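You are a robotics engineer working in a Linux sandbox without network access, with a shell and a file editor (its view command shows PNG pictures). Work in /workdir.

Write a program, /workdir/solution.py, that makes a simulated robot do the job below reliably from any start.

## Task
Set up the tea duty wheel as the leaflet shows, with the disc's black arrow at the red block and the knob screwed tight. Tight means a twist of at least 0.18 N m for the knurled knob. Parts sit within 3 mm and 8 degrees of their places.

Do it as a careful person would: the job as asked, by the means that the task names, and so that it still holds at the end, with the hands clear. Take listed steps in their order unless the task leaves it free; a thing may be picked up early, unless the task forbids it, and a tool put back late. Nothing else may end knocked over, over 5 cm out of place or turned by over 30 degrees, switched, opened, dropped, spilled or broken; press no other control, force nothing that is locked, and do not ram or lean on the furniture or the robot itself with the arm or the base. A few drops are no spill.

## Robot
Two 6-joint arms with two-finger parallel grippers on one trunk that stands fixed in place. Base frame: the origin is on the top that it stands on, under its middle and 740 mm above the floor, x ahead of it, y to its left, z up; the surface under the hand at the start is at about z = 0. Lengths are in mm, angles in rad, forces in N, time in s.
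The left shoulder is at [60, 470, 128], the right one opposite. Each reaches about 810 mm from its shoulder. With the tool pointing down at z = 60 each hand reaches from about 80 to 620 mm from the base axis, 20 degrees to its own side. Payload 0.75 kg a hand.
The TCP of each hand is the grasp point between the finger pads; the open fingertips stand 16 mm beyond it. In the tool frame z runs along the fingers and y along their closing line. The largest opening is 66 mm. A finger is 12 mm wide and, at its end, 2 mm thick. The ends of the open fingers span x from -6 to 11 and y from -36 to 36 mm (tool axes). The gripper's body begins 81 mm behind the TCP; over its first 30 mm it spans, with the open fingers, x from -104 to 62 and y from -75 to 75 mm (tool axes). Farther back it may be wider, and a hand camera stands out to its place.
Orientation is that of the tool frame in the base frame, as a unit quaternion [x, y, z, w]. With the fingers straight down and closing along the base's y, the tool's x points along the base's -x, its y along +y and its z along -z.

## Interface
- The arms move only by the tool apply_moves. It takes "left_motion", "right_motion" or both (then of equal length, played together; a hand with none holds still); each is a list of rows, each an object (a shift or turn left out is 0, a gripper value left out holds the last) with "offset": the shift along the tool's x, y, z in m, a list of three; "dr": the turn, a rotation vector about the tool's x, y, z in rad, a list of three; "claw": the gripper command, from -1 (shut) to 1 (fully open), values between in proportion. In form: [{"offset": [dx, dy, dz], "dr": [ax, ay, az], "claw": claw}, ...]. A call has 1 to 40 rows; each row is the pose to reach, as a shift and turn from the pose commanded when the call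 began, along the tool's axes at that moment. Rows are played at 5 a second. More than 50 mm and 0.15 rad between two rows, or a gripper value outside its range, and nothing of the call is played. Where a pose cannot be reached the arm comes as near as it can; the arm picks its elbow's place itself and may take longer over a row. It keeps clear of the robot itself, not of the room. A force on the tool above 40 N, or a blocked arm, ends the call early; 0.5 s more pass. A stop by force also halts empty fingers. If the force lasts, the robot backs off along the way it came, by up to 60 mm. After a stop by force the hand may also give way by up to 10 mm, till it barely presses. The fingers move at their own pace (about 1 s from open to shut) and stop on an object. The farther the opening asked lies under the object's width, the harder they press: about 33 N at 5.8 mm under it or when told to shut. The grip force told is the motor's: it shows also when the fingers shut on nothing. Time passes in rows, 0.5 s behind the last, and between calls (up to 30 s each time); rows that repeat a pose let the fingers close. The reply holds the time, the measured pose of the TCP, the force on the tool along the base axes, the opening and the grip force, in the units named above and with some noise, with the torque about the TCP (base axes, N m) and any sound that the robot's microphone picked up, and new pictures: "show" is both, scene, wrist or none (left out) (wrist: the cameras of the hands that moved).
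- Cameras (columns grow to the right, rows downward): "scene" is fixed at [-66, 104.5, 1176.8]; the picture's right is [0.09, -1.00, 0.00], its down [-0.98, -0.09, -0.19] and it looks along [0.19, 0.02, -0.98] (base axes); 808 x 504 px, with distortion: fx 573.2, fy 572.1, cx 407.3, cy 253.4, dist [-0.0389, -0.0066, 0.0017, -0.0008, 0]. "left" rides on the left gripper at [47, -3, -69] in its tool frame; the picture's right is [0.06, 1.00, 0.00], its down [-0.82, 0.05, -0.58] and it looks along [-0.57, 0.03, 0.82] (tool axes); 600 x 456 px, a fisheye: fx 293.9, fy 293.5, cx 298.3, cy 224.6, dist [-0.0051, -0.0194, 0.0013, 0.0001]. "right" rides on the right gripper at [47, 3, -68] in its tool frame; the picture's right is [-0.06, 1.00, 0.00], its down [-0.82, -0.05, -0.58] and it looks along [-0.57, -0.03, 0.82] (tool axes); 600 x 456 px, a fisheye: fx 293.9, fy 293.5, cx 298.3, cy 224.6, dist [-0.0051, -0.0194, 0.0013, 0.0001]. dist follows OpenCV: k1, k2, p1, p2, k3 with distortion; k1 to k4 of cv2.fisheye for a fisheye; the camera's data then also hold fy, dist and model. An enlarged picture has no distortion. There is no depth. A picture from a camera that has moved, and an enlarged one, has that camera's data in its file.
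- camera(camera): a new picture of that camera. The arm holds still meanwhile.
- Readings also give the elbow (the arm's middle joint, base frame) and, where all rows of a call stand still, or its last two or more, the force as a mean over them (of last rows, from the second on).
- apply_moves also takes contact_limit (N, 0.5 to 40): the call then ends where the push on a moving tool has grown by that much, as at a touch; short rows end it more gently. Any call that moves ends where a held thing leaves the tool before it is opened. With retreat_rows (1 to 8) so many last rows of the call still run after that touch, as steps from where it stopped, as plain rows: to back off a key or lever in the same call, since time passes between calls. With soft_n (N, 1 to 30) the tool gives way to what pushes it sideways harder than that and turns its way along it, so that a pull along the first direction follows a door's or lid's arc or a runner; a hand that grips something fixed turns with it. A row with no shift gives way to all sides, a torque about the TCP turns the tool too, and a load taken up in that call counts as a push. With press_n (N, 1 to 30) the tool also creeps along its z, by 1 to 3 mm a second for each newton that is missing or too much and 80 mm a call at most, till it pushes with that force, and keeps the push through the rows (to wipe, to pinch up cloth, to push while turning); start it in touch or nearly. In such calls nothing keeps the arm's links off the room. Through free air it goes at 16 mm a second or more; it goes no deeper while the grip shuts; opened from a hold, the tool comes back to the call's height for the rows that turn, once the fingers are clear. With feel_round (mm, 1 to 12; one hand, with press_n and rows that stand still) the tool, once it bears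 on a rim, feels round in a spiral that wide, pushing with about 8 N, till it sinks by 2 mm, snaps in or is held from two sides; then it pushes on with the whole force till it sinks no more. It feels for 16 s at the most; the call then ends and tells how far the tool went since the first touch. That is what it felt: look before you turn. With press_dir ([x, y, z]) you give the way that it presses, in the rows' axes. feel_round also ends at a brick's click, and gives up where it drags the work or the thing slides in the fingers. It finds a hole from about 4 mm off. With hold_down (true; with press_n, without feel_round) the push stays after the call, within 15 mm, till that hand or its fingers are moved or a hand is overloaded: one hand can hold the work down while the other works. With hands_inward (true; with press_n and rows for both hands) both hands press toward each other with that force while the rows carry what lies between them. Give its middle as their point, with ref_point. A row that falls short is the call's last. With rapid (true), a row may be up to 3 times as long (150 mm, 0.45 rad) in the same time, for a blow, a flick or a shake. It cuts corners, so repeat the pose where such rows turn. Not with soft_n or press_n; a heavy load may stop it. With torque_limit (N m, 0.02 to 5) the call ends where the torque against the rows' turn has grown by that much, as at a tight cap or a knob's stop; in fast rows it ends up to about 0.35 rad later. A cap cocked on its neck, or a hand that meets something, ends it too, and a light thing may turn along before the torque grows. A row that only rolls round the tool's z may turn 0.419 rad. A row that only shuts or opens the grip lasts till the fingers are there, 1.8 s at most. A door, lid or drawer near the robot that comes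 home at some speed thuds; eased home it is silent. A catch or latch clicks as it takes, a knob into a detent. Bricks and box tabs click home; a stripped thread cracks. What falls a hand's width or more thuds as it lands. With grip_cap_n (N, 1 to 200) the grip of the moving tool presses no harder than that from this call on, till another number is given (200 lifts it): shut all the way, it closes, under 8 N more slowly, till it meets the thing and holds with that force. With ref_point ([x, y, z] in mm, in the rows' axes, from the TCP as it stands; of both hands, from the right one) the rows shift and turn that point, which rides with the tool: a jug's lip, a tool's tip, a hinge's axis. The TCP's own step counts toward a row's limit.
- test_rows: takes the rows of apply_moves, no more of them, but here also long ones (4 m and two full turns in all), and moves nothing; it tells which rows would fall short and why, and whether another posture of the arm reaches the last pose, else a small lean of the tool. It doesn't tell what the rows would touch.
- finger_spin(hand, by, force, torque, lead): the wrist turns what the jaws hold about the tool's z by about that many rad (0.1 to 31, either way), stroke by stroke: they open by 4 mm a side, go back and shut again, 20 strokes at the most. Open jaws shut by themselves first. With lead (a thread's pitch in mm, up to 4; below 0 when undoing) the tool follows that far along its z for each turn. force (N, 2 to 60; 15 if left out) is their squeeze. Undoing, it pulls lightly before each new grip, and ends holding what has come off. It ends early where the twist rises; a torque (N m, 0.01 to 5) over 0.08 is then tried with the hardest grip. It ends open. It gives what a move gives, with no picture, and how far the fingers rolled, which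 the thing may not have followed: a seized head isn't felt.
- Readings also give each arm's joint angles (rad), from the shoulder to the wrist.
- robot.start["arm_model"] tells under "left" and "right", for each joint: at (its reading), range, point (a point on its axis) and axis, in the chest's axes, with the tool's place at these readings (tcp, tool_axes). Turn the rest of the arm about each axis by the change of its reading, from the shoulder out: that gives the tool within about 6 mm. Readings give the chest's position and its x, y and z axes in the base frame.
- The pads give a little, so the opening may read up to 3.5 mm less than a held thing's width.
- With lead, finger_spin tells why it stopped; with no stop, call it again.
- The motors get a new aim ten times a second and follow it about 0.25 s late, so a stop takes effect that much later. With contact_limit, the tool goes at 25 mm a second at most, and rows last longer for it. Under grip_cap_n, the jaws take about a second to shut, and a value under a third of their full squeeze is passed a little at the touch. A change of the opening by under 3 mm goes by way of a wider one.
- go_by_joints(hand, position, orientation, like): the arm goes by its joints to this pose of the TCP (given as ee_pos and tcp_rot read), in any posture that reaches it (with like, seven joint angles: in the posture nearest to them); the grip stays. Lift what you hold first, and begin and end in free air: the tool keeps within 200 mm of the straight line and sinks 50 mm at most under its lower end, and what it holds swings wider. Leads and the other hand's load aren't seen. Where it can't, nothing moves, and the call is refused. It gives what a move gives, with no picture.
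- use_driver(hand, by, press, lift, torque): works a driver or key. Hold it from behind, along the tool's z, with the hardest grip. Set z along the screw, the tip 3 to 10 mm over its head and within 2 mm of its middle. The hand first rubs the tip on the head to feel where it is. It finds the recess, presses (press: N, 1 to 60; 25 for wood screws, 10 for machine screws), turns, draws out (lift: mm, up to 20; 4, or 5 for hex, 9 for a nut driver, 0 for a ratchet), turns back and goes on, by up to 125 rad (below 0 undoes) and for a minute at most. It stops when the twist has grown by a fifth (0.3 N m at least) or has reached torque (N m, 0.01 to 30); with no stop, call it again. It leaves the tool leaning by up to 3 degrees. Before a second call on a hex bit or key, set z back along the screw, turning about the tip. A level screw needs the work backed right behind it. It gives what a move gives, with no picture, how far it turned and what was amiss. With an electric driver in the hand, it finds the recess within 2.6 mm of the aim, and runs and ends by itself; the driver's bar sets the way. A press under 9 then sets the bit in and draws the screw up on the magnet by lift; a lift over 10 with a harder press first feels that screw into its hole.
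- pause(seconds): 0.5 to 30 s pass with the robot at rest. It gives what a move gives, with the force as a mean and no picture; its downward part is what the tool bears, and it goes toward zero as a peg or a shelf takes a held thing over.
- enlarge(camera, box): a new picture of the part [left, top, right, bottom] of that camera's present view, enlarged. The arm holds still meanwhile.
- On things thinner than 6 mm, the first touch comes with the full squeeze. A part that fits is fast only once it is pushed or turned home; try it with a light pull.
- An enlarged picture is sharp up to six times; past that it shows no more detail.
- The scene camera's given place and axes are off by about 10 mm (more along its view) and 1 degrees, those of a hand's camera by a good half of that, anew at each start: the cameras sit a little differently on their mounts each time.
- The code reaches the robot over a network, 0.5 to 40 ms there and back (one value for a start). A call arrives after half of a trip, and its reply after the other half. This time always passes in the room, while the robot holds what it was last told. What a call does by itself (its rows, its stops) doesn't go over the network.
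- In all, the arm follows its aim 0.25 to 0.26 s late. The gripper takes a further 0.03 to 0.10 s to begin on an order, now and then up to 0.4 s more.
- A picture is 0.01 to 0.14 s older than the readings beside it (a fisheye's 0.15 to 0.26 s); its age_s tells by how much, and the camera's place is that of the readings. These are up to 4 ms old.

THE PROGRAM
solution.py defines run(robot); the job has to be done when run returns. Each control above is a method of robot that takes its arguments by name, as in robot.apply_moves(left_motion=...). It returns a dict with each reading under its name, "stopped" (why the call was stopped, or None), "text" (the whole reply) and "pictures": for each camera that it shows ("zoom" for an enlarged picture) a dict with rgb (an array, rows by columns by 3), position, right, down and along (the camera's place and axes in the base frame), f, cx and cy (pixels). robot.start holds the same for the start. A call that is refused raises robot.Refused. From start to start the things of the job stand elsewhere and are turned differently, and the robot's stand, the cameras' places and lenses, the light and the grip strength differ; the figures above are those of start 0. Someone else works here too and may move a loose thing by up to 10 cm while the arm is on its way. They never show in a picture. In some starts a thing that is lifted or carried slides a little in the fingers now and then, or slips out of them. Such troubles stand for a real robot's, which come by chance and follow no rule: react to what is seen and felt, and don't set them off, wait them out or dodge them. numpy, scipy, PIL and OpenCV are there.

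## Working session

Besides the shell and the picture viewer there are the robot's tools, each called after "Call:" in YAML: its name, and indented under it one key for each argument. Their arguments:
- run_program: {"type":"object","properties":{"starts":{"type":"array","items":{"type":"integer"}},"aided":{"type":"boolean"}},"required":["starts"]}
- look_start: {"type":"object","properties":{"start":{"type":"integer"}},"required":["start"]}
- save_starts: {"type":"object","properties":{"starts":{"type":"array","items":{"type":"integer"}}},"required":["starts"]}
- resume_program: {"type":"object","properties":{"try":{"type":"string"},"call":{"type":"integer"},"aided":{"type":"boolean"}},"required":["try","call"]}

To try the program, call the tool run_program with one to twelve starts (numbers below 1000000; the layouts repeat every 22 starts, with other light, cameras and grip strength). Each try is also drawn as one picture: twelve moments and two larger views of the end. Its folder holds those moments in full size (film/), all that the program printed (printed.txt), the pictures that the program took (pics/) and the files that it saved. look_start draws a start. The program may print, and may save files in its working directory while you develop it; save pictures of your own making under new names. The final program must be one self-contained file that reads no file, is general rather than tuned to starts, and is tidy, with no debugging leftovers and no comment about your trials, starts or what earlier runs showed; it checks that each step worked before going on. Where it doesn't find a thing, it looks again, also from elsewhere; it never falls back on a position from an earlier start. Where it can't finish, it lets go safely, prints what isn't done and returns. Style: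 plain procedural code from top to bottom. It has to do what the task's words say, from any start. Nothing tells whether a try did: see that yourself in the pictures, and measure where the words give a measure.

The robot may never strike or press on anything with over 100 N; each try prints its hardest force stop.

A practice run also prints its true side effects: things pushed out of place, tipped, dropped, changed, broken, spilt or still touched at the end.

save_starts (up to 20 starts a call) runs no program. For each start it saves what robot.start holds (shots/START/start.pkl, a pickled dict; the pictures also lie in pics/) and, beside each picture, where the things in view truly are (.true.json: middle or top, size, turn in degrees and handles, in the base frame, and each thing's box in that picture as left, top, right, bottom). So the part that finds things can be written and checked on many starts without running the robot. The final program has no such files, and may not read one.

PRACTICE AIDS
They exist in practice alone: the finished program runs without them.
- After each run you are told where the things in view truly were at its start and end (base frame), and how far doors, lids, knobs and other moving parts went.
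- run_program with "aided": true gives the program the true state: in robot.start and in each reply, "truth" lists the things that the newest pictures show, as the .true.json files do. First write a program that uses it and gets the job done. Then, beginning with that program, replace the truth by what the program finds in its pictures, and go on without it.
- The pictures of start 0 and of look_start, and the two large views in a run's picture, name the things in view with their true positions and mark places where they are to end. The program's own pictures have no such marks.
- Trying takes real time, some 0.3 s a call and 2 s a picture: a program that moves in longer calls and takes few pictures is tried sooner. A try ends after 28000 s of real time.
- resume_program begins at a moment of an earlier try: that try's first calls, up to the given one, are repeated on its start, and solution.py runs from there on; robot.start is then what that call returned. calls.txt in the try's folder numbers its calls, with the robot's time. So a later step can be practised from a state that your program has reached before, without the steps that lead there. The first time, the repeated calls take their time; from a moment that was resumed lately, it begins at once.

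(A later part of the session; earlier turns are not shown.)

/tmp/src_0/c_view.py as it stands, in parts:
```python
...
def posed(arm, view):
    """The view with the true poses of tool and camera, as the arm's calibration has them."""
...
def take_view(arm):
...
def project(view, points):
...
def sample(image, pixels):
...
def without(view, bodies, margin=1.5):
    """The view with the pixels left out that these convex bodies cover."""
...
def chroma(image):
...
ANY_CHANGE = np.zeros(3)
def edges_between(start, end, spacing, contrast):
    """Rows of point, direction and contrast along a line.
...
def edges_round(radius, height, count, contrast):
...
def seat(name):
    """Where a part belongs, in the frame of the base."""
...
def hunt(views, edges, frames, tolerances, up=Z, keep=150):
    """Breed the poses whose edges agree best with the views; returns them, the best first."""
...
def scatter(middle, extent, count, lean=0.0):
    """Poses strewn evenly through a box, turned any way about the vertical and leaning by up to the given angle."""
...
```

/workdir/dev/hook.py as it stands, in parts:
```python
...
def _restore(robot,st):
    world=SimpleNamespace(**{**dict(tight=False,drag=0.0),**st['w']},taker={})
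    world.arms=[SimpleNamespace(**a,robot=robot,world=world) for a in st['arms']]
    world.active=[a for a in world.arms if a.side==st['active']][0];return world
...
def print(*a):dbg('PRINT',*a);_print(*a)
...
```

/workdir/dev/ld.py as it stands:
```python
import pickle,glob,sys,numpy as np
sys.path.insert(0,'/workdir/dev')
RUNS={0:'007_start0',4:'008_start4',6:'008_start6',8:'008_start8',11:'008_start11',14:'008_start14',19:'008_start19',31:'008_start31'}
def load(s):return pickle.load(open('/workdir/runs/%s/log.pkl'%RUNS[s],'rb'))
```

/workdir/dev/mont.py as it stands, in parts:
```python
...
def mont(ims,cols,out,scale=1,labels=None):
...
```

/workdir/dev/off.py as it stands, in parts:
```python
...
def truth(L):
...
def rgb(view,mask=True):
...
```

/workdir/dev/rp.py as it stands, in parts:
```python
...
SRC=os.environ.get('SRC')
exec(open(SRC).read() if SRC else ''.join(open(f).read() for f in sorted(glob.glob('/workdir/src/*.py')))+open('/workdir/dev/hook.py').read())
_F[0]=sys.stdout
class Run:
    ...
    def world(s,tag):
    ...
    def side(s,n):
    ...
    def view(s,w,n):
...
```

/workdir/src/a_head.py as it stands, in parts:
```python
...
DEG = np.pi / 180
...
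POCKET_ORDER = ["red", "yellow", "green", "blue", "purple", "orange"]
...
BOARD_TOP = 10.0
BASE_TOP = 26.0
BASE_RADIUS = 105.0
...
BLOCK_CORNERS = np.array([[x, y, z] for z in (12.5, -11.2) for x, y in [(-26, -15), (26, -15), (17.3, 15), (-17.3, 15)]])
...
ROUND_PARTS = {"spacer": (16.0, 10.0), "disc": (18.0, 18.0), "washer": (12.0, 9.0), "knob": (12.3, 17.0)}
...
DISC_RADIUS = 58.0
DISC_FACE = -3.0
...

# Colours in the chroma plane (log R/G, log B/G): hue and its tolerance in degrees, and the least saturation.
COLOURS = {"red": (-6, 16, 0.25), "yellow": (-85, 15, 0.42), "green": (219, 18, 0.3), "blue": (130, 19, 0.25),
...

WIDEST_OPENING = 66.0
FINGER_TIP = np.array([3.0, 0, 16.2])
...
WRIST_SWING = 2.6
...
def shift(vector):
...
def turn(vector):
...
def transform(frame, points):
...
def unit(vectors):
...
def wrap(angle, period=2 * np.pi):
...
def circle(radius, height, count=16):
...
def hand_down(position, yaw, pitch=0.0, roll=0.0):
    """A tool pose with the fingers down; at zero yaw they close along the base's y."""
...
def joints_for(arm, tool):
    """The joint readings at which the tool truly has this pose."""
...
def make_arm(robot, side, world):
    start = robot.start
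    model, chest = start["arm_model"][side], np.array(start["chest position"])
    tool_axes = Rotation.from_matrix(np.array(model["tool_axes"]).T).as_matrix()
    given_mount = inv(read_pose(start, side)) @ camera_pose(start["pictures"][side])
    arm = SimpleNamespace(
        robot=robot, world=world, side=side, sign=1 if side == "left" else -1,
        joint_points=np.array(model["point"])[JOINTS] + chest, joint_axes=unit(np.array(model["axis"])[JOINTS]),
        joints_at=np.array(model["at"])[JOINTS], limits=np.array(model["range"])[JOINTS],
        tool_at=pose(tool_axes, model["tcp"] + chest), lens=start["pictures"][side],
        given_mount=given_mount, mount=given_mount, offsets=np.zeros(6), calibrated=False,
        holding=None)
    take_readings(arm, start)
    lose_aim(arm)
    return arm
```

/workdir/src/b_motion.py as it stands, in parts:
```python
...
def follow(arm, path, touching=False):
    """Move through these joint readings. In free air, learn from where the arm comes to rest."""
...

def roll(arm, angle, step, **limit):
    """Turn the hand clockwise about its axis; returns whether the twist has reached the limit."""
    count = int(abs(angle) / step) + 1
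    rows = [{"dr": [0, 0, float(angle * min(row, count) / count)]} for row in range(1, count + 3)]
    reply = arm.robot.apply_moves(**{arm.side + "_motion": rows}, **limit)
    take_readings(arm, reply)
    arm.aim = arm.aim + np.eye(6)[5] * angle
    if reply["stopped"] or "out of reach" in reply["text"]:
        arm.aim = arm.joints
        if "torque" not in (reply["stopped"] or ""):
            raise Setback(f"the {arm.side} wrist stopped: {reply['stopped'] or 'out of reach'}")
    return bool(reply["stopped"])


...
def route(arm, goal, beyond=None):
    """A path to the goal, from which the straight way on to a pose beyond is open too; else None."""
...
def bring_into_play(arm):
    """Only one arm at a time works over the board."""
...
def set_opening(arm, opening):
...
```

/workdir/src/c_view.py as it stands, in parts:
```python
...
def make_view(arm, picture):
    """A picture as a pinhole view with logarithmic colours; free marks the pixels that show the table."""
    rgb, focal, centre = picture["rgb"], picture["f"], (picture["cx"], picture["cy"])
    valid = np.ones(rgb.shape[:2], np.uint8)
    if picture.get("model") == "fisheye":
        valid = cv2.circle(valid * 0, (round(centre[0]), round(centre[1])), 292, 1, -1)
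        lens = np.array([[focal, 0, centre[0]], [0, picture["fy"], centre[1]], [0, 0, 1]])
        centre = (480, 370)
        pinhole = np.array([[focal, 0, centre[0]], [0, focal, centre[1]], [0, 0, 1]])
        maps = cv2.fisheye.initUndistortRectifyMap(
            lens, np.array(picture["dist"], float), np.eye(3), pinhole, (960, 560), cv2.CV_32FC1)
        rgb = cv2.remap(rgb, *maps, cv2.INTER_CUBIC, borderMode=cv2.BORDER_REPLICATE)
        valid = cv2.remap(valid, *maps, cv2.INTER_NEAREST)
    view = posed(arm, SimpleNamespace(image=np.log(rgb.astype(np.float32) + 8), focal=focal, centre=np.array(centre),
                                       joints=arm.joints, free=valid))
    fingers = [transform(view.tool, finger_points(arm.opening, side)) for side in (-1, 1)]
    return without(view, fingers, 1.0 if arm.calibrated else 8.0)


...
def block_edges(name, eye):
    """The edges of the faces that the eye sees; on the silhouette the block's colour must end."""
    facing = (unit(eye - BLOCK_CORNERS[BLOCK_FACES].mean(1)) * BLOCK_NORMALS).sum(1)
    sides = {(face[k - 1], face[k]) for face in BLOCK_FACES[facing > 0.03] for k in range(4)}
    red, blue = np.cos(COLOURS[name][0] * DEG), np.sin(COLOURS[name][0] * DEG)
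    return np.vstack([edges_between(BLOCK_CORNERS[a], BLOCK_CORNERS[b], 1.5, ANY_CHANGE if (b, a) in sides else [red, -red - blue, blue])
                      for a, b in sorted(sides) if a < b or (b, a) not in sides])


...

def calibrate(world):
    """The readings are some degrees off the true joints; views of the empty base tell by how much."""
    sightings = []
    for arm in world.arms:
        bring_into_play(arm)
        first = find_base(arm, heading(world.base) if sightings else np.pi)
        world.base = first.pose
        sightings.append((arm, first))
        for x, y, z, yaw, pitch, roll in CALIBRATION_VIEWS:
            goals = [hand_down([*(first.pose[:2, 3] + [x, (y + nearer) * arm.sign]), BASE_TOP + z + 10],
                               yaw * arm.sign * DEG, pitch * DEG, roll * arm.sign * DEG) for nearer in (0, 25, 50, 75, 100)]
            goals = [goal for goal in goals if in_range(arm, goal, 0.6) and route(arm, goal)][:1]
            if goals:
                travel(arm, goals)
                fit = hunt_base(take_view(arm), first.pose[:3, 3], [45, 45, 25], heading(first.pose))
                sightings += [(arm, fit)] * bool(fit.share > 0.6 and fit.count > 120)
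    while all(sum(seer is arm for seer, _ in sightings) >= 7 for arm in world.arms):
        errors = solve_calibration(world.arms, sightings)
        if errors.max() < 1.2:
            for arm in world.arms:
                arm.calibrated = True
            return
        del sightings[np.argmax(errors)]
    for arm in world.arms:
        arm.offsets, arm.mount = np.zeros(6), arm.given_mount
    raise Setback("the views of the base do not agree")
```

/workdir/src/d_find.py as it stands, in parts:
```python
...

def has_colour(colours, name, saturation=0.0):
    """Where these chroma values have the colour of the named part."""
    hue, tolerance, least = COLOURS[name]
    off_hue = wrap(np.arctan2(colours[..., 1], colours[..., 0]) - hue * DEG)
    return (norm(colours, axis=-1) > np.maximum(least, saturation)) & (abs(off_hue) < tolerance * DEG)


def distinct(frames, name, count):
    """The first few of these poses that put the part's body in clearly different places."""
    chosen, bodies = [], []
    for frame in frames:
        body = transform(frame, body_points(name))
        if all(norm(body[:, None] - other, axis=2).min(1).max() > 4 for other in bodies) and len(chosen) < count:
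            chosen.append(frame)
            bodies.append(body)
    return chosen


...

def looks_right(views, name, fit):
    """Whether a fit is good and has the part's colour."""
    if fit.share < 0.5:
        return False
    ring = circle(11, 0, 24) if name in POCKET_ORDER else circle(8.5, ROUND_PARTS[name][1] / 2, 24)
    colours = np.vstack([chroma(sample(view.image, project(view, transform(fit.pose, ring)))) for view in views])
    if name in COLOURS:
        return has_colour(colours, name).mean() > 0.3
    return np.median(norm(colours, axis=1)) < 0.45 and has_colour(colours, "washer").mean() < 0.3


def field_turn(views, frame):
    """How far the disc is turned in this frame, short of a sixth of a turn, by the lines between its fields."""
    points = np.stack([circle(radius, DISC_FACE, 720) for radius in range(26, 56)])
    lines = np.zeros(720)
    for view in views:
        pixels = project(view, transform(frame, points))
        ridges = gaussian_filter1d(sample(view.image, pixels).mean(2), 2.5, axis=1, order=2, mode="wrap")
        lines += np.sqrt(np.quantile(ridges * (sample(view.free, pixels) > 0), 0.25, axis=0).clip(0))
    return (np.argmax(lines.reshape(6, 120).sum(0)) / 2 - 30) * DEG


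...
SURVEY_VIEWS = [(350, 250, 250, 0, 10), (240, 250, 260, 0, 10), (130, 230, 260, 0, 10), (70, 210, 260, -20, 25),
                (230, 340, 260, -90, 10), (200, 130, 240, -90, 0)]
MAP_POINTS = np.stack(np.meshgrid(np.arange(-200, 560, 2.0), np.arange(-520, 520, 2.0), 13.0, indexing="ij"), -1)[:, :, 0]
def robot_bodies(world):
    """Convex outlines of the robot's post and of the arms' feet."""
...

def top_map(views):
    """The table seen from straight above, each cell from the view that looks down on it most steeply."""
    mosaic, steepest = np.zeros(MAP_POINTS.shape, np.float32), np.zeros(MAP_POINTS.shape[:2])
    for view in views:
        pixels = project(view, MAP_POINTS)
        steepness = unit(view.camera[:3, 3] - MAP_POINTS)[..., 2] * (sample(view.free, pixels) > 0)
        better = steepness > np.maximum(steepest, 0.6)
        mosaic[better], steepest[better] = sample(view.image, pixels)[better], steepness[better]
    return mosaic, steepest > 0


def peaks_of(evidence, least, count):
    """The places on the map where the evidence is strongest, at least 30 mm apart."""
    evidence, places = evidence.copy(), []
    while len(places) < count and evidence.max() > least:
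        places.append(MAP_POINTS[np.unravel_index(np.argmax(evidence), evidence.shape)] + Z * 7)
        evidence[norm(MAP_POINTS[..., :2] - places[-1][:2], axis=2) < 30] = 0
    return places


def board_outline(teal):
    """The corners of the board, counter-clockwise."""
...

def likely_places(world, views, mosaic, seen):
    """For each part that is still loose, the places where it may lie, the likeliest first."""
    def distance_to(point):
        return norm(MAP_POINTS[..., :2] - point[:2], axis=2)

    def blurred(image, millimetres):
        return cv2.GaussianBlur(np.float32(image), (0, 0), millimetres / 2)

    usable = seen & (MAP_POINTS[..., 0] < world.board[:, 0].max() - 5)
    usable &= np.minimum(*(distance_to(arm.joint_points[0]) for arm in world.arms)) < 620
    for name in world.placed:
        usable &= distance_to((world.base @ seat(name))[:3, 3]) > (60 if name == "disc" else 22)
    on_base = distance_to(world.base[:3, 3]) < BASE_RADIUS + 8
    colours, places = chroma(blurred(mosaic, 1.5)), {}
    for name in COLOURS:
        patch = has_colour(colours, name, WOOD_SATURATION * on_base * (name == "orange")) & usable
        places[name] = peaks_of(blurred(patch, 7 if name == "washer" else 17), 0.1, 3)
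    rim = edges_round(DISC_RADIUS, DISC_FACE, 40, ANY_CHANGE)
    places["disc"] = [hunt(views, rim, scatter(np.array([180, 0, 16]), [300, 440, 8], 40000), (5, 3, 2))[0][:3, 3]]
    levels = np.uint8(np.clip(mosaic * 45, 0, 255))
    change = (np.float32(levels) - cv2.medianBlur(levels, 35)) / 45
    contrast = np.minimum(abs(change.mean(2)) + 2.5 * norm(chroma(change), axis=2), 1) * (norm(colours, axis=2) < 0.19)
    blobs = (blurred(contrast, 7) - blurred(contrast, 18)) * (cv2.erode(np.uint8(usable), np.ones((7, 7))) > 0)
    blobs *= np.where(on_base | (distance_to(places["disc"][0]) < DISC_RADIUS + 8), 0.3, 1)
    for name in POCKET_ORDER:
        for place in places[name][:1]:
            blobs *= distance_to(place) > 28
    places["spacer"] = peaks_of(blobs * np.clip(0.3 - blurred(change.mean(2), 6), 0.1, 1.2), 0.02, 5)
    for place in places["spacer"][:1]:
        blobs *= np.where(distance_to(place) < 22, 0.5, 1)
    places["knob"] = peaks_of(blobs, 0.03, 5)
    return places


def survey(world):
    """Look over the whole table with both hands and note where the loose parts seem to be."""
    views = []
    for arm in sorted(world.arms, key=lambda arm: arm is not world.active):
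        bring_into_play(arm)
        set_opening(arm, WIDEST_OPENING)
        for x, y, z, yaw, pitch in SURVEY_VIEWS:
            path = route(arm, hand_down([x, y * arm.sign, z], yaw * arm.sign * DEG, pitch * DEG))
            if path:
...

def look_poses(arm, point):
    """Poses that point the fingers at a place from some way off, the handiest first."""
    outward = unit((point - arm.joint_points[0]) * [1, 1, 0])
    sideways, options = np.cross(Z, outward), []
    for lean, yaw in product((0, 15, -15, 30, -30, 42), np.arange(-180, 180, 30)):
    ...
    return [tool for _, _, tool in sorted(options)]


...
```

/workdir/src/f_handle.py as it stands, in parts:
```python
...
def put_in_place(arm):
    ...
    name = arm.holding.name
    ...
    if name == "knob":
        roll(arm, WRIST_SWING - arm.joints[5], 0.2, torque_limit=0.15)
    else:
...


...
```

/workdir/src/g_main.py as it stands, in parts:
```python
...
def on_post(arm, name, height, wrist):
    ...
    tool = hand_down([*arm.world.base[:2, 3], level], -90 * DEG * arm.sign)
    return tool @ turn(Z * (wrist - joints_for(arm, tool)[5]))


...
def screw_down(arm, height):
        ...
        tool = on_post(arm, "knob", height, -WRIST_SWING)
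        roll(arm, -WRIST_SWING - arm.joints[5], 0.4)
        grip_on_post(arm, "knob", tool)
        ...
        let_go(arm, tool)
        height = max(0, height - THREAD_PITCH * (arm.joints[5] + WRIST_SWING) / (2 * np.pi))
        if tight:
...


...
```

```bash
cd /workdir && cat > /tmp/t.py <<'E'
from off import *
D=pickle.load(open('/tmp/surv.pkl','rb'))
def hs(rgb):
    a=rgb[...,0]-(rgb[...,1]+rgb[...,2])/2;b=(rgb[...,1]-rgb[...,2])*.866
    return np.degrees(np.arctan2(b,a)),np.hypot(a,b)/(rgb.max(-1)+8)
S={}
for s,d in D.items():
    T=d['T'];out={}
    for v in d['views']:
        im=np.exp(v.image.astype(np.float32))-8
        def get(P):
            px=project(v,P);ok=(sample(v.free,px)>0)&(unit(v.camera[:3,3]-P)[:,2]>.6)
            return sample(im,px)[ok] if ok.mean()>.8 else None
        g=MAP_POINTS[::3,::3].reshape(-1,3);px=project(v,g);ok=(sample(v.free,px)>0)&(unit(v.camera[:3,3]-g)[:,2]>.6);c=sample(im,px)
        bc=T['board']['centre'];onb=(abs(g[:,0]-bc[0])<120)&(abs(g[:,1]-bc[1])<330)&(norm(g[:,:2]-T['base']['centre'][:2],axis=1)>130);ont=(g[:,0]<bc[0]-210)&(g[:,0]>-60)&(abs(g[:,1])<350)
        for nm,mk in(('board',onb),('table',ont)):
            if (ok&mk).sum()>100:out.setdefault((nm,v.side[0]),[]).append(np.median(c[ok&mk],0))
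        for n in POCKET_ORDER+['washer','base']:
            t=T[n]
            if t['tilt']>5:continue
            if n=='washer':P=circle(8,4.5,12)
            elif n=='base':P=circle(45,-17,40)
            else:P=np.array([[x,y,12.5] for x in(-13,-6,0,6,13) for y in(-11,11)])
            P=transform(shift(t['centre'])@turn(Z*t['yaw']*DEG),P);c2=get(P)
            if c2 is not None:
                h,sa=hs(c2);k=sa>=np.median(sa);out.setdefault((n,v.side[0]),[]).append(np.median(c2[k],0))
    print('start',s)
    for (n,h),L in sorted(out.items()):
        L=np.array(L);H,Sa=hs(L);S.setdefault(n,[]).extend(zip(H,Sa,np.degrees(np.arctan2(*chroma(np.log(L+8)).T[::-1]))))
        if n in('board','table'):print('  ',n,h,np.median(L,0).round(),H.round(),Sa.round(2))
for n,L in S.items():
    L=np.array(L);L[:,0]=wrap(L[:,0]-np.median(L[:,0]),360)+np.median(L[:,0]);L[:,2]=wrap(L[:,2]-np.median(L[:,2]),360)+np.median(L[:,2]);print(n,len(L),'hue',np.quantile(L[:,0],[0,.1,.5,.9,1]).round(),'sat',np.quantile(L[:,1],[0,.1,.5,.9,1]).round(2),'loghue',np.quantile(L[:,2],[0,.1,.5,.9,1]).round())
E
./py /tmp/t.py
```

```text
start 0
   board l [ 88. 118. 112.] [172. 170. 168.] [0.23 0.22 0.22]
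   board r [104. 139. 131.] [168. 169. 171.] [0.21 0.22 0.23]
   table l [184. 174. 145.] [47.] [0.18]
   table r [215. 202. 165.] [45.] [0.2]
start 4
   board l [120. 174. 185.] [-171. -171. -171.] [0.31 0.31 0.32]
   board r [128. 172. 176.] [-176. -176. -176.] [0.25 0.25 0.25]
   table l [235. 244. 225.] [90. 88.] [0.07 0.07]
   table r [237. 230. 204.] [48. 48.] [0.12 0.13]
start 6
   board l [ 85. 124. 121.] [-179.  178.  176.] [0.3  0.29 0.29]
   board r [108. 147. 140.] [170. 170. 171.] [0.22 0.22 0.23]
   table l [178. 182. 159.] [70.] [0.11]
   table r [188. 179. 146.] [48.] [0.19]
start 8
   board l [114. 155. 159.] [-175. -176. -177.] [0.26 0.26 0.25]
   board r [121. 168. 178.] [-171. -171. -171.] [0.29 0.29 0.3 ]
   table l [252. 244. 217.] [47.] [0.12]
   table r [232. 232. 211.] [61.] [0.09]
start 11
   board l [107. 142. 137.] [172. 173. 174.] [0.21 0.22 0.24]
   board r [119. 155. 157.] [-178. -178.  169.] [0.24 0.25 0.18]
   table l [219. 211. 178.] [49.] [0.17]
   table r [238. 221. 185.] [41.] [0.19]
start 14
   board l [ 88. 118. 123.] [-171. -173. -172.] [0.27 0.25 0.26]
   board r [108. 148. 158.] [-170. -169. -170.] [0.28 0.28 0.28]
   table l [196. 188. 171.] [41.] [0.11]
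   table r [222. 218. 198.] [50.] [0.1]
start 19
   board l [107. 142. 138.] [176. 175. 174.] [0.22 0.22 0.22]
   board r [112. 149. 146.] [174. 174. 175.] [0.2  0.22 0.22]
   table l [215. 207. 174.] [49.] [0.17]
   table r [215. 203. 171.] [46.] [0.18]
start 31
   board l [103. 141. 141.] [-179. -179.  179.] [0.26 0.24 0.25]
   board r [123. 164. 164.] [178. 179. 179.] [0.22 0.23 0.24]
   table l [208. 203. 175.] [52.] [0.14]
   table r [235. 221. 189.] [43.] [0.17]
base 21 hue [20. 24. 25. 27. 29.] sat [0.25 0.34 0.37 0.42 0.43] loghue [-51. -48. -45. -43. -35.]
board 48 hue [168. 170. 179. 189. 191.] sat [0.18 0.22 0.25 0.29 0.32] loghue [-192. -190. -179. -170. -169.]
green 23 hue [118. 123. 127. 134. 135.] sat [0.21 0.23 0.36 0.43 0.44] loghue [-146. -145. -140. -137. -134.]
orange 11 hue [24. 25. 28. 31. 33.] sat [0.4  0.43 0.59 0.6  0.63] loghue [-62. -58. -55. -51. -50.]
purple 14 hue [-139.  -99.  -89.  -83.  -82.] sat [0.25 0.38 0.39 0.43 0.44] loghue [ 55.  56.  59.  66. 120.]
red 22 hue [-3. -0.  3.  4.  6.] sat [0.26 0.32 0.43 0.56 0.58] loghue [-8. -7. -4.  1.  5.]
table 18 hue [41. 43. 48. 76. 90.] sat [0.07 0.08 0.13 0.19 0.2 ] loghue [-116. -104.  -76.  -69.  -66.]
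washer 13 hue [-59. -41. -16.  -7.   6.] sat [0.07 0.15 0.23 0.28 0.28] loghue [-8.  9. 17. 35. 44.]
yellow 14 hue [48. 49. 56. 60. 61.] sat [0.33 0.37 0.44 0.62 0.63] loghue [-91. -90. -87. -81. -80.]
blue 8 hue [-153. -150. -139. -135. -135.] sat [0.26 0.27 0.35 0.42 0.44] loghue [115. 116. 123. 142. 146.]
```

```bash
cd /workdir && cat > /tmp/t2.py <<'E'
exec(open('/workdir/dev/rp.py').read())
D=pickle.load(open('/tmp/surv.pkl','rb'));TT=pickle.load(open('dev/truth.pkl','rb'))
for nm,s in (('009',2),('012_start5',5)):
    R=Run(nm);print(R.st.keys())
    if 'survey' not in R.st:continue
    w=R.world('cal');V=[]
    for n in R.pics:
        if R.st['cal']['n']<n<=R.st['survey']['n']:
            v=without(R.view(w,n),robot_bodies(w));v.side=R.side(n);v.image=v.image.astype(np.float16);V.append(v)
    D[s]=dict(views=V,T=TT[s],base=w.base,feet=[a.joint_points for a in w.arms])
pickle.dump(D,open('/tmp/surv.pkl','wb'))
E
./py /tmp/t2.py | grep -v PRINT; cat > /tmp/t.py <<'E'
from off import *
D=pickle.load(open('/tmp/surv.pkl','rb'))
ims=[]
for s,d in D.items():
    for v in d['views']:v.image=v.image.astype(np.float32)
    m,seen=top_map(d['views']);ims.append(np.clip(np.exp(m)-8,0,255).astype(np.uint8)[::-1,::-1][50:320,30:490].copy())
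mont(ims,3,'/tmp/m.png',1.3,list(D))
E
./py /tmp/t.py
```

```text
dict_keys(['cal', 'survey', 'green', 'yellow', 'red', 'orange', 'purple', 'blue', 'spacer', 'disc'])
dict_keys([])
```

View /tmp/m.png

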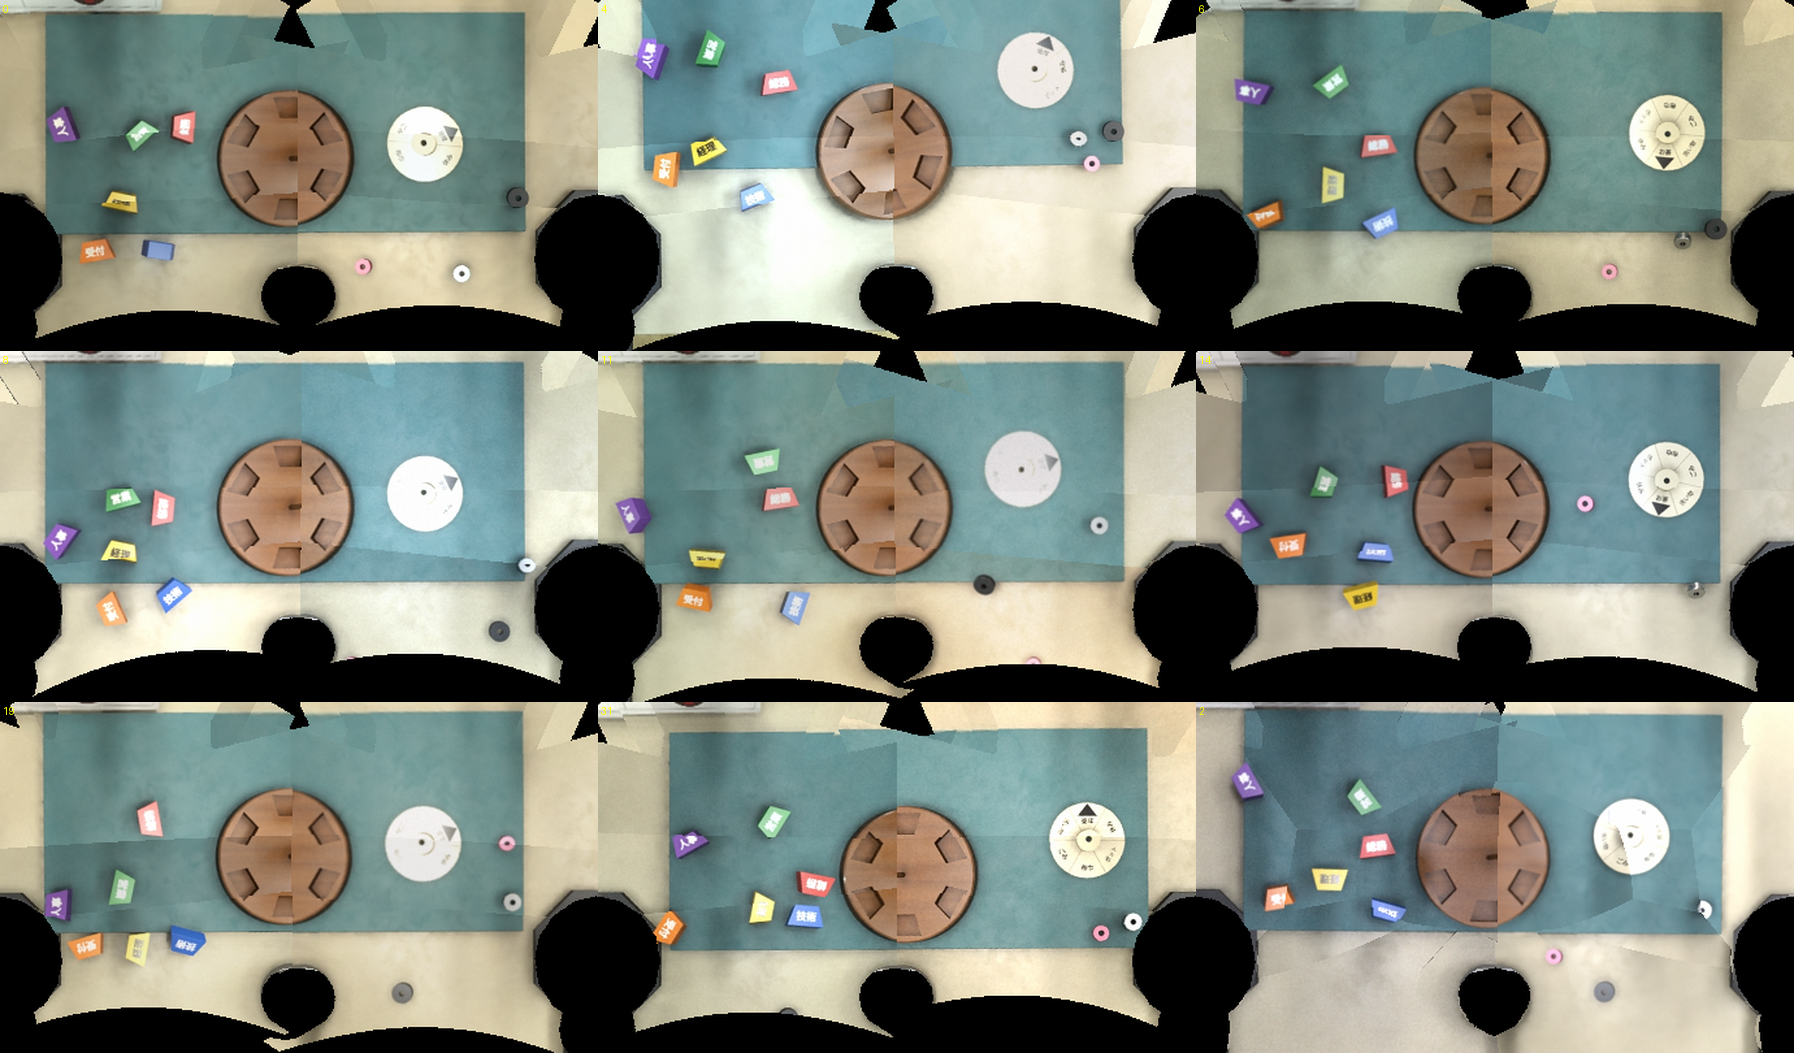

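```bash
cd /workdir && cat > /tmp/t.py <<'E'
from off import *
D=pickle.load(open('/tmp/surv.pkl','rb'))
def hs(rgb):
    a=rgb[...,0]-(rgb[...,1]+rgb[...,2])/2;b=(rgb[...,1]-rgb[...,2])*.866
    return np.degrees(np.arctan2(b,a)),np.hypot(a,b)/(rgb.max(-1))
S={}
for s,d in D.items():
    T=d['T'];cast={}
    for v in d['views']:
        v.image=v.image.astype(np.float32)
        ring=np.vstack([circle(r,10,60) for r in (125,140)]);ring=ring[ring[:,0]>20]+d['base'][:3,3]*[1,1,0]
        px=project(v,ring);ok=sample(v.free,px)>0
        cast.setdefault(v.side,[]).append(chroma(sample(v.image,px))[ok])
    cast={k:np.median(np.vstack(c),0)-[-.27,0] for k,c in cast.items()};print(s,{k:c.round(2) for k,c in cast.items()})
    for v in d['views']:
        im=np.exp(v.image-np.insert(cast[v.side],1,0).astype(np.float32))
        for n in POCKET_ORDER+['washer','base','board','table']:
            t=T.get(n,T['board'])
            if t['tilt']>5:continue
            if n=='washer':P=circle(8,4.5,12)
            elif n=='base':P=circle(45,-17,40)
            elif n=='board':P=np.array([[x,y,5] for x in range(-300,300,40) for y in (130,150)])
            elif n=='table':P=np.array([[x,y,-5] for x in range(-300,300,40) for y in (-200,-220)])
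            else:P=np.array([[x,y,12.5] for x in(-13,-6,0,6,13) for y in(-12,12)])
            P=transform(shift(t['centre'])@turn(Z*t['yaw']*DEG),P)
            px=project(v,P);ok=(sample(v.free,px)>0)&(unit(v.camera[:3,3]-P)[:,2]>.6)
            if ok.mean()>(.8 if n not in('board','table') else .2):
                c=sample(im,px)[ok];h,sa=hs(c);k=sa>=np.median(sa)*(n not in('board','table'));c=np.median(c[k],0);S.setdefault(n,[]).append((*hs(c),c.max(),s))
for n,L in S.items():
    L=np.array(L);L[:,0]=wrap(L[:,0]-np.median(L[:,0]),360)+np.median(L[:,0]);Q=[0,.05,.2,.5,.8,.95,1];print(n,len(L),'hue',np.quantile(L[:,0],Q).round(),'sat',np.quantile(L[:,1],Q).round(2),'val',np.quantile(L[:,2],[0,.5,1]).round())
print(np.array(S['orange']).round(2))
E
./py /tmp/t.py
```

```text
0 {'left': array([-0.01, -0.04]), 'right': array([ 0.  , -0.05])}
4 {'left': array([-0.07,  0.06]), 'right': array([-0.01,  0.02])}
6 {'left': array([-0.08,  0.01]), 'right': array([-0.01, -0.05])}
8 {'left': array([-0.02,  0.03]), 'right': array([-0.06,  0.06])}
11 {'left': array([ 0.04, -0.05]), 'right': array([-0.02,  0.01])}
14 {'left': array([-0.01,  0.05]), 'right': array([-0.04,  0.06])}
19 {'left': array([ 0.01, -0.02]), 'right': array([ 0.01, -0.02])}
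31 {'left': array([-0.04,  0.01]), 'right': array([ 0.01, -0.01])}
2 {'left': array([-0.02,  0.08]), 'right': array([-0.03,  0.05])}
red 28 hue [-3. -1.  1.  2.  3.  6. 10.] sat [0.21 0.23 0.35 0.43 0.53 0.57 0.58] val [ 62. 239. 277.]
green 29 hue [121. 122. 122. 125. 137. 164. 177.] sat [0.18 0.21 0.26 0.37 0.42 0.45 0.46] val [ 58. 172. 226.]
purple 16 hue [-87. -87. -86. -85. -83.  30.  35.] sat [0.14 0.16 0.37 0.39 0.4  0.4  0.41] val [ 88. 175. 238.]
base 27 hue [22. 22. 23. 24. 25. 26. 27.] sat [0.3  0.32 0.35 0.38 0.41 0.44 0.45] val [148. 173. 214.]
board 56 hue [164. 178. 179. 180. 181. 182. 185.] sat [0.18 0.23 0.24 0.25 0.26 0.26 0.27] val [114. 156. 192.]
yellow 18 hue [ 46.  47.  47.  53.  55.  79. 175.] sat [0.21 0.32 0.38 0.46 0.58 0.62 0.63] val [ 81. 243. 281.]
orange 13 hue [16. 20. 24. 25. 27. 29. 31.] sat [0.34 0.39 0.45 0.57 0.61 0.64 0.64] val [182. 247. 281.]
washer 18 hue [-56. -33. -21. -18. -12.   0.  21.] sat [0.07 0.14 0.21 0.23 0.27 0.28 0.28] val [158. 250. 272.]
table 29 hue [26. 32. 38. 42. 46. 50. 52.] sat [0.11 0.13 0.15 0.16 0.18 0.19 0.22] val [192. 222. 264.]
blue 13 hue [-177. -176. -167. -149. -137. -134. -132.] sat [0.2  0.2  0.22 0.3  0.34 0.41 0.42] val [ 71. 228. 257.]
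[[ 24.61   0.58 224.     0.  ]
 [ 27.79   0.57 271.07   4.  ]
 [ 30.58   0.57 280.67   4.  ]
 [ 22.17   0.43 222.79   6.  ]
 [ 24.13   0.61 181.72   6.  ]
 [ 27.79   0.49 265.92   8.  ]
 [ 24.84   0.59 237.8   14.  ]
 [ 25.52   0.61 252.42  14.  ]
 [ 26.33   0.43 243.29  19.  ]
 [ 25.06   0.64 247.25  31.  ]
 [ 25.69   0.64 263.29  31.  ]
 [ 16.     0.5  238.29   2.  ]
 [ 24.65   0.34 262.6    2.  ]]
```

```bash
cd /workdir && sed -i 's/^def hs(rgb):/def hs(rgb):\n    rgb=np.maximum(rgb-8,1)**2.2/' /tmp/t.py && ./py /tmp/t.py | tail -24
```

```text
2 {'left': array([-0.02,  0.08]), 'right': array([-0.03,  0.05])}
red 28 hue [-2. -1.  0.  2.  2.  4.  8.] sat [0.43 0.47 0.62 0.72 0.82 0.87 0.89] val [ 62. 239. 277.]
green 29 hue [121. 121. 122. 124. 132. 161. 176.] sat [0.38 0.43 0.49 0.65 0.71 0.77 0.79] val [ 58. 172. 226.]
purple 16 hue [-93. -93. -92. -91. -89.  28.  33.] sat [0.3  0.34 0.63 0.66 0.66 0.67 0.67] val [ 88. 175. 238.]
base 27 hue [16. 16. 17. 18. 20. 21. 21.] sat [0.55 0.58 0.62 0.66 0.68 0.72 0.73] val [148. 173. 214.]
board 56 hue [163. 178. 179. 180. 181. 183. 186.] sat [0.36 0.46 0.47 0.48 0.5  0.51 0.52] val [114. 156. 192.]
yellow 18 hue [ 39.  40.  43.  52.  55.  80. 175.] sat [0.43 0.57 0.65 0.73 0.82 0.83 0.86] val [ 78. 243. 281.]
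orange 13 hue [10. 12. 14. 15. 20. 20. 20.] sat [0.59 0.66 0.72 0.81 0.85 0.86 0.86] val [182. 247. 280.]
washer 18 hue [-172.  -49.  -18.  -15.   -9.    1.   19.] sat [0.31 0.31 0.41 0.44 0.51 0.53 0.53] val [148. 250. 272.]
table 29 hue [24. 30. 36. 40. 45. 49. 52.] sat [0.22 0.27 0.31 0.33 0.35 0.38 0.43] val [192. 222. 264.]
blue 13 hue [-176. -176. -165. -144. -133. -131. -129.] sat [0.39 0.41 0.43 0.55 0.61 0.69 0.7 ] val [ 71. 228. 257.]
[[ 14.9    0.83 224.     0.  ]
 [ 17.93   0.81 271.07   4.  ]
 [ 20.49   0.81 280.41   4.  ]
 [ 16.15   0.7  222.79   6.  ]
 [ 13.75   0.85 181.72   6.  ]
 [ 19.91   0.75 265.92   8.  ]
 [ 14.83   0.84 237.8   14.  ]
 [ 15.11   0.84 252.42  14.  ]
 [ 19.73   0.7  243.29  19.  ]
 [ 14.01   0.86 246.56  31.  ]
 [ 14.56   0.86 263.29  31.  ]
 [ 10.07   0.79 238.29   2.  ]
 [ 19.95   0.59 262.6    2.  ]]
```

```bash
cd /workdir && cat > dev/ed.py <<'E'
def sub(f,a,b,cnt=1):
    f='/workdir/'+f;s=open(f).read();assert a in s,(f,a);open(f,'w').write(s.replace(a,b,cnt))
def between(f,start,end,new):
    f='/workdir/'+f;s=open(f).read();i=s.index(start);j=s.index(end,i) if end else len(s);open(f,'w').write(s[:i]+new+s[j:])
A,B,C,D,E,F,G=['src/'+x+'.py' for x in 'a_head b_motion c_view d_find e_plan f_handle g_main'.split()]
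E
./py - <<'E'
from ed import *
between(A,'# Colours in the chroma','WIDEST_OPENING','''# Hue and its tolerance in degrees, and the least saturation; the board's colour is log R/G and log B/G.
COLOURS = {"red": (1, 11, 0.27), "orange": (25, 13, 0.33), "yellow": (56, 16, 0.29), "green": (125, 25, 0.18),
           "blue": (219, 20, 0.2), "purple": (272, 22, 0.22), "washer": (337, 21, 0.12)}
WOOD_SATURATION = 0.52
BOARD_CHROMA = np.array([-0.27, 0.0])

''')
sub(A,'''calibrated=False,
        holding=None)''','''calibrated=False,
        wrist_sense=np.sign(np.array(model["axis"][-1]) @ tool_axes[:, 2]), cast=np.zeros(3, np.float32), holding=None)''')
sub(C,'''SimpleNamespace(image=np.log(rgb.astype(np.float32) + 8), focal=focal, centre=np.array(centre),
                                       joints=arm.joints, free=valid))''','''SimpleNamespace(image=np.log(rgb.astype(np.float32) + 8) - arm.cast, focal=focal,
                                       centre=np.array(centre), joints=arm.joints, free=valid))''')
sub(C,'''    red, blue = np.cos(COLOURS[name][0] * DEG), np.sin(COLOURS[name][0] * DEG)
    return np.vstack([edges_between(BLOCK_CORNERS[a], BLOCK_CORNERS[b], 1.5, ANY_CHANGE if (b, a) in sides else [red, -red - blue, blue])''',
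'''    colour = 1.2 * np.cos((COLOURS[name][0] - np.array([0, 120, 240])) * DEG)
    return np.vstack([edges_between(BLOCK_CORNERS[a], BLOCK_CORNERS[b], 1.5, ANY_CHANGE if (b, a) in sides else colour)''')
sub(C,'''def calibrate(world):''','''def balance_colours(arm, views):
    """Take the camera's colour cast from the board just beyond the base."""
    ring = circle(BASE_RADIUS + 25, BOARD_TOP - BASE_TOP, 90)
    ring = ring[ring[:, 0] > 20] + arm.world.base[:3, 3]
    pixels = [project(view, ring) for view in views]
    colours = [chroma(sample(view.image, spots))[sample(view.free, spots) > 0] for view, spots in zip(views, pixels)]
    arm.cast += np.insert(np.median(np.vstack(colours), 0) - BOARD_CHROMA, 1, 0).clip(-0.12, 0.12)


def calibrate(world):''')
sub(C,'''                arm.calibrated = True
''','''                arm.calibrated = True
                balance_colours(arm, [posed(arm, fit.found[0].view) for seer, fit in sightings if seer is arm])
''')
between(D,'def has_colour','def distinct','''def hue_and_saturation(image):
    rgb = np.exp(image)
    colour = rgb @ np.exp(2j * np.pi / 3 * np.arange(3)).astype(np.complex64)
    return np.angle(colour), abs(colour) / rgb.max(-1)


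def has_colour(hue, saturation, name):
    """Where these values have the colour of the named part."""
    middle, tolerance, least = COLOURS[name]
    return (saturation > least) & (abs(wrap(hue - middle * DEG)) < tolerance * DEG)


''')
between(D,'def looks_right','def field_turn','''def looks_right(views, name, fit):
    """Whether a fit is good and has the part's colour."""
    if name in POCKET_ORDER:
        points = np.vstack([BLOCK_CORNERS * size for size in (0.6, 0.7, 0.8, 0.9)] + [circle(12, 0)])
    else:
        points = circle(8.5, ROUND_PARTS[name][1] / 2, 24)
    pixels = [project(view, transform(fit.pose, points)) for view in views]
    values = np.vstack([sample(view.image, spots)[sample(view.free, spots) > 0] for view, spots in zip(views, pixels)])
    if fit.share < 0.5 or len(values) == 0:
        return False
    shares = {other: has_colour(*hue_and_saturation(values), other).mean() for other in COLOURS}
    if name in COLOURS:
        return shares[name] > max(0.15, max(shares.values()) / 2)
    return name == "disc" or shares["washer"] < 0.5


''')
between(D,'def top_map','def peaks_of','''def from_above(view):
    """The view laid out on the map of the table, and how steeply it looks down on each cell."""
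    pixels = project(view, MAP_POINTS)
    steepness = unit(view.camera[:3, 3] - MAP_POINTS)[..., 2] - 0.6
    return sample(view.image, pixels), np.float32(np.maximum(steepness, 0) * (sample(view.free, pixels) > 0))


''')
between(D,'def likely_places','def look_poses','''def distance_to(point):
    return norm(MAP_POINTS[..., :2] - point[:2], axis=2)


def blurred(image, millimetres):
    return cv2.GaussianBlur(np.float32(image), (0, 0), millimetres / 2)


def coloured_places(layers, weights, usable, on_base):
    """For each coloured part the places where it may lie, the likeliest first. All views vote, as some glare."""
    votes, places = dict.fromkeys(COLOURS, 0), {}
    for layer, weight in zip(layers, weights):
        hue, saturation = hue_and_saturation(blurred(layer, 1.5))
        saturation[on_base & (abs(hue - 0.3) < 0.5) & (saturation < WOOD_SATURATION)] = 0
        for name in COLOURS:
            votes[name] += weight * has_colour(hue, saturation, name)
    for name in COLOURS:
        evidence = votes[name] * usable / np.maximum(weights.sum(0), 0.01)
        for place in places["red"][:1] if name == "washer" else []:
            evidence *= np.where(distance_to(place) < 35, 0.3, 1)
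        places[name] = peaks_of(blurred(evidence, 7 if name == "washer" else 15), 0.06, 3)
    return places


def plain_places(mosaic, usable, places):
    """The same for spacer and knob, which show as small colourless blobs away from the other parts."""
    levels = np.uint8(np.clip(mosaic * 45, 0, 255))
    change = (np.float32(levels) - cv2.medianBlur(levels, 35)) / 45
    contrast = np.minimum(abs(change.mean(2)) + 2.5 * norm(chroma(change), axis=2), 1)
    contrast *= norm(chroma(blurred(mosaic, 1.5)), axis=2) < 0.19
    blobs = (blurred(contrast, 7) - blurred(contrast, 18)) * usable
    for name, radius in [("disc", DISC_RADIUS + 8)] + [(name, 28) for name in POCKET_ORDER]:
        for place in places[name][:1]:
            blobs *= np.where(distance_to(place) < radius, 0.3, 1)
    spacers = peaks_of(blobs * np.clip(0.3 - blurred(change.mean(2), 6), 0.1, 1.2), 0.02, 5)
    for place in spacers[:1]:
        blobs *= np.where(distance_to(place) < 22, 0.5, 1)
    return {"spacer": spacers, "knob": peaks_of(blobs, 0.03, 5)}


def map_table(world, views):
    """Note the board's outline, its free room, and where the loose parts seem to be."""
    layers, weights = map(np.array, zip(*map(from_above, views)))
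    mosaic, seen = np.take_along_axis(layers, weights.argmax(0)[None, ..., None], 0)[0], weights.any(0)
    teal = np.uint8((norm(chroma(blurred(mosaic, 2)) - BOARD_CHROMA, axis=2) < 0.14) & seen)
    world.board = board_outline(teal)
    world.free_board = 2 * cv2.distanceTransform(cv2.medianBlur(teal, 5), cv2.DIST_L2, 5)
    usable = seen & (MAP_POINTS[..., 0] < world.board[:, 0].max() - 5)
    usable &= np.minimum(*(distance_to(arm.joint_points[0]) for arm in world.arms)) < 620
    for name in world.placed:
        usable &= distance_to((world.base @ seat(name))[:3, 3]) > {"disc": 0, "spacer": 18, "washer": 14}.get(name, 34)
    on_base = distance_to(world.base[:3, 3]) < BASE_RADIUS + 15
    world.places = coloured_places(layers, weights, usable, on_base)
    rim = edges_round(DISC_RADIUS, DISC_FACE, 40, ANY_CHANGE)
    world.places["disc"] = [hunt(views, rim, scatter(np.array([180, 0, 16]), [300, 440, 8], 40000), (5, 3, 2))[0][:3, 3]]
    usable = cv2.erode(np.uint8(usable), np.ones((7, 7))) * np.where(on_base, 0.3, 1)
    world.places.update(plain_places(mosaic, usable, world.places))
    world.places.update({name: [] for name in world.placed})


def survey(world):
    """Look over the whole table with both hands."""
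    views = []
    for arm in sorted(world.arms, key=lambda arm: arm is not world.active):
        bring_into_play(arm)
        set_opening(arm, WIDEST_OPENING)
        for x, y, z, yaw, pitch in SURVEY_VIEWS:
            path = route(arm, hand_down([x, y * arm.sign, z], yaw * arm.sign * DEG, pitch * DEG))
            if path:
                follow(arm, path)
                views.append(without(take_view(arm), robot_bodies(world)))
    map_table(world, views)


''')
sub(B,'arm.aim + np.eye(6)[5] * angle','arm.aim + np.eye(6)[5] * angle * arm.wrist_sense')
sub(B,'def roll(','''def wrist_angle(arm):
    return arm.joints[5] * arm.wrist_sense


def roll(''')
sub(F,'WRIST_SWING - arm.joints[5]','WRIST_SWING - wrist_angle(arm)')
sub(G,'joints_for(arm, tool)[5]))','joints_for(arm, tool)[5] * arm.wrist_sense))')
sub(G,'-WRIST_SWING - arm.joints[5]','-WRIST_SWING - wrist_angle(arm)')
sub(G,'(arm.joints[5] + WRIST_SWING)','(wrist_angle(arm) + WRIST_SWING)')
sub('dev/hook.py',"SimpleNamespace(**a,robot","SimpleNamespace(**{**dict(cast=np.zeros(3,np.float32),wrist_sense=-a['sign']),**a},robot")
E
cat > /tmp/t.py <<'E'
from off import *
D=pickle.load(open('/tmp/surv.pkl','rb'));ims=[]
for s,d in D.items():
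    T=d['T'];w=SimpleNamespace(base=d['base'],placed=[],arms=[SimpleNamespace(joint_points=f) for f in d['feet']])
    for v in d['views']:v.image=v.image.astype(np.float32)
    for h in('left','right'):
        a=SimpleNamespace(world=w,cast=np.zeros(3,np.float32));V=[v for v in d['views'] if v.side==h];balance_colours(a,V)
        for v in V:v.image-=a.cast
    t=time.time();map_table(w,d['views']);P=w.places
    print(s,round(time.time()-t,1),{n:[int(norm(p[:2]-T[n]['centre'][:2])) for p in P[n]] for n in P})
    d['views']=None
E
./py /tmp/t.py
```

```text
0 5.6 {'red': [1, 30, 30], 'orange': [1, 30, 30], 'yellow': [4, 26, 34], 'green': [0, 30, 30], 'blue': [2, 29, 31], 'purple': [2, 30, 32], 'washer': [2], 'disc': [1], 'spacer': [4, 700, 78, 61, 712], 'knob': [315, 610, 660, 145, 192]}
4 5.6 {'red': [2, 31, 28], 'orange': [4, 26, 33], 'yellow': [2, 309, 27], 'green': [5, 31, 32], 'blue': [13, 238, 22], 'purple': [4, 31, 34], 'washer': [5], 'disc': [5], 'spacer': [5, 713, 735, 658, 151], 'knob': [286, 6, 431, 331, 730]}
6 5.5 {'red': [6, 33, 24], 'orange': [5, 32, 31], 'yellow': [7, 23, 37], 'green': [6, 34, 31], 'blue': [11, 23, 37], 'purple': [7, 32, 33], 'washer': [2, 644], 'disc': [2], 'spacer': [6, 95, 701, 705, 733], 'knob': [688, 366, 248, 690, 147]}
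8 5.7 {'red': [3, 33, 28], 'orange': [4, 26, 34], 'yellow': [6, 24, 36], 'green': [4, 26, 32], 'blue': [5, 24, 32], 'purple': [5, 33, 26], 'washer': [], 'disc': [4], 'spacer': [7, 673, 91, 176, 52], 'knob': [760, 165, 310, 707, 430]}
11 5.2 {'red': [15, 15, 28], 'orange': [4, 26, 31], 'yellow': [3, 27, 33], 'green': [5, 34, 28], 'blue': [6, 28, 35], 'purple': [2, 31, 31], 'washer': [11, 476, 474], 'disc': [3], 'spacer': [5, 495, 502, 296, 533], 'knob': [5, 750, 415, 708, 675]}
14 4.9 {'red': [1, 31, 29], 'orange': [4, 34, 27], 'yellow': [1, 29, 30], 'green': [4, 30, 32], 'blue': [1, 29, 29], 'purple': [3, 31, 27], 'washer': [2], 'disc': [1], 'spacer': [570, 222, 301, 621, 185], 'knob': [266, 698, 389, 158, 715]}
19 5.4 {'red': [12, 18, 42], 'orange': [5, 30, 33], 'yellow': [14, 25, 34], 'green': [5, 33, 31], 'blue': [8, 32, 29], 'purple': [6, 32, 28], 'washer': [7], 'disc': [7], 'spacer': [7, 579, 532, 201, 219], 'knob': [734, 6, 226, 342, 422]}
31 5.7 {'red': [4, 30, 32], 'orange': [5, 29, 34], 'yellow': [1, 29, 30], 'green': [1, 30, 29], 'blue': [1, 31, 29], 'purple': [3, 27, 31], 'washer': [4], 'disc': [3], 'spacer': [593, 265, 205, 19, 535], 'knob': [7, 762, 439, 137, 312]}
2 10.5 {'red': [6, 33, 37], 'orange': [6, 29, 29], 'yellow': [471, 489, 454], 'green': [11, 37, 32], 'blue': [6, 32, 32], 'purple': [8, 37, 27], 'washer': [4], 'disc': [2], 'spacer': [1, 199, 535, 541, 592], 'knob': [1, 682, 281, 721, 819]}
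```

```bash
cd /workdir && cat > dev/surv.py <<'E'
from off import *
D=pickle.load(open('/tmp/surv.pkl','rb'))
def prep(s):
    d=D[s];T=d['T'];w=SimpleNamespace(base=d['base'],placed=[],arms=[SimpleNamespace(joint_points=f) for f in d['feet']])
    VV=[SimpleNamespace(**{**vars(v),'image':v.image.astype(np.float32)}) for v in d['views']]
    for h in('left','right'):
        a=SimpleNamespace(world=w,cast=np.zeros(3,np.float32));V=[v for v in VV if v.side==h];balance_colours(a,V)
        for v in V:v.image-=a.cast
    return w,VV,T
E
cat > /tmp/t.py <<'E'
exec(open('/workdir/dev/surv.py').read())
ims=[];lab=[]
for s in D:
    w,V,T=prep(s)
    for n in ('knob','spacer'):
        c=np.array(T[n]['centre']);L=sorted(V,key=lambda v:-unit(v.camera[:3,3]-c)[2]*(sample(v.free,project(v,[c]))[0]>0))[:3]
        for v in L:
            p=project(v,[c])[0];ims.append(cv2.resize(cv2.getRectSubPix(rgb(v),(56,56),tuple(map(float,p))),(168,168),interpolation=cv2.INTER_CUBIC));lab.append(f'{s}{n[0]} {unit(v.camera[:3,3]-c)[2]:.2f}')
mont(ims,9,'/tmp/m.png',1,lab)
E
./py /tmp/t.py
```

```text
(no output)
```

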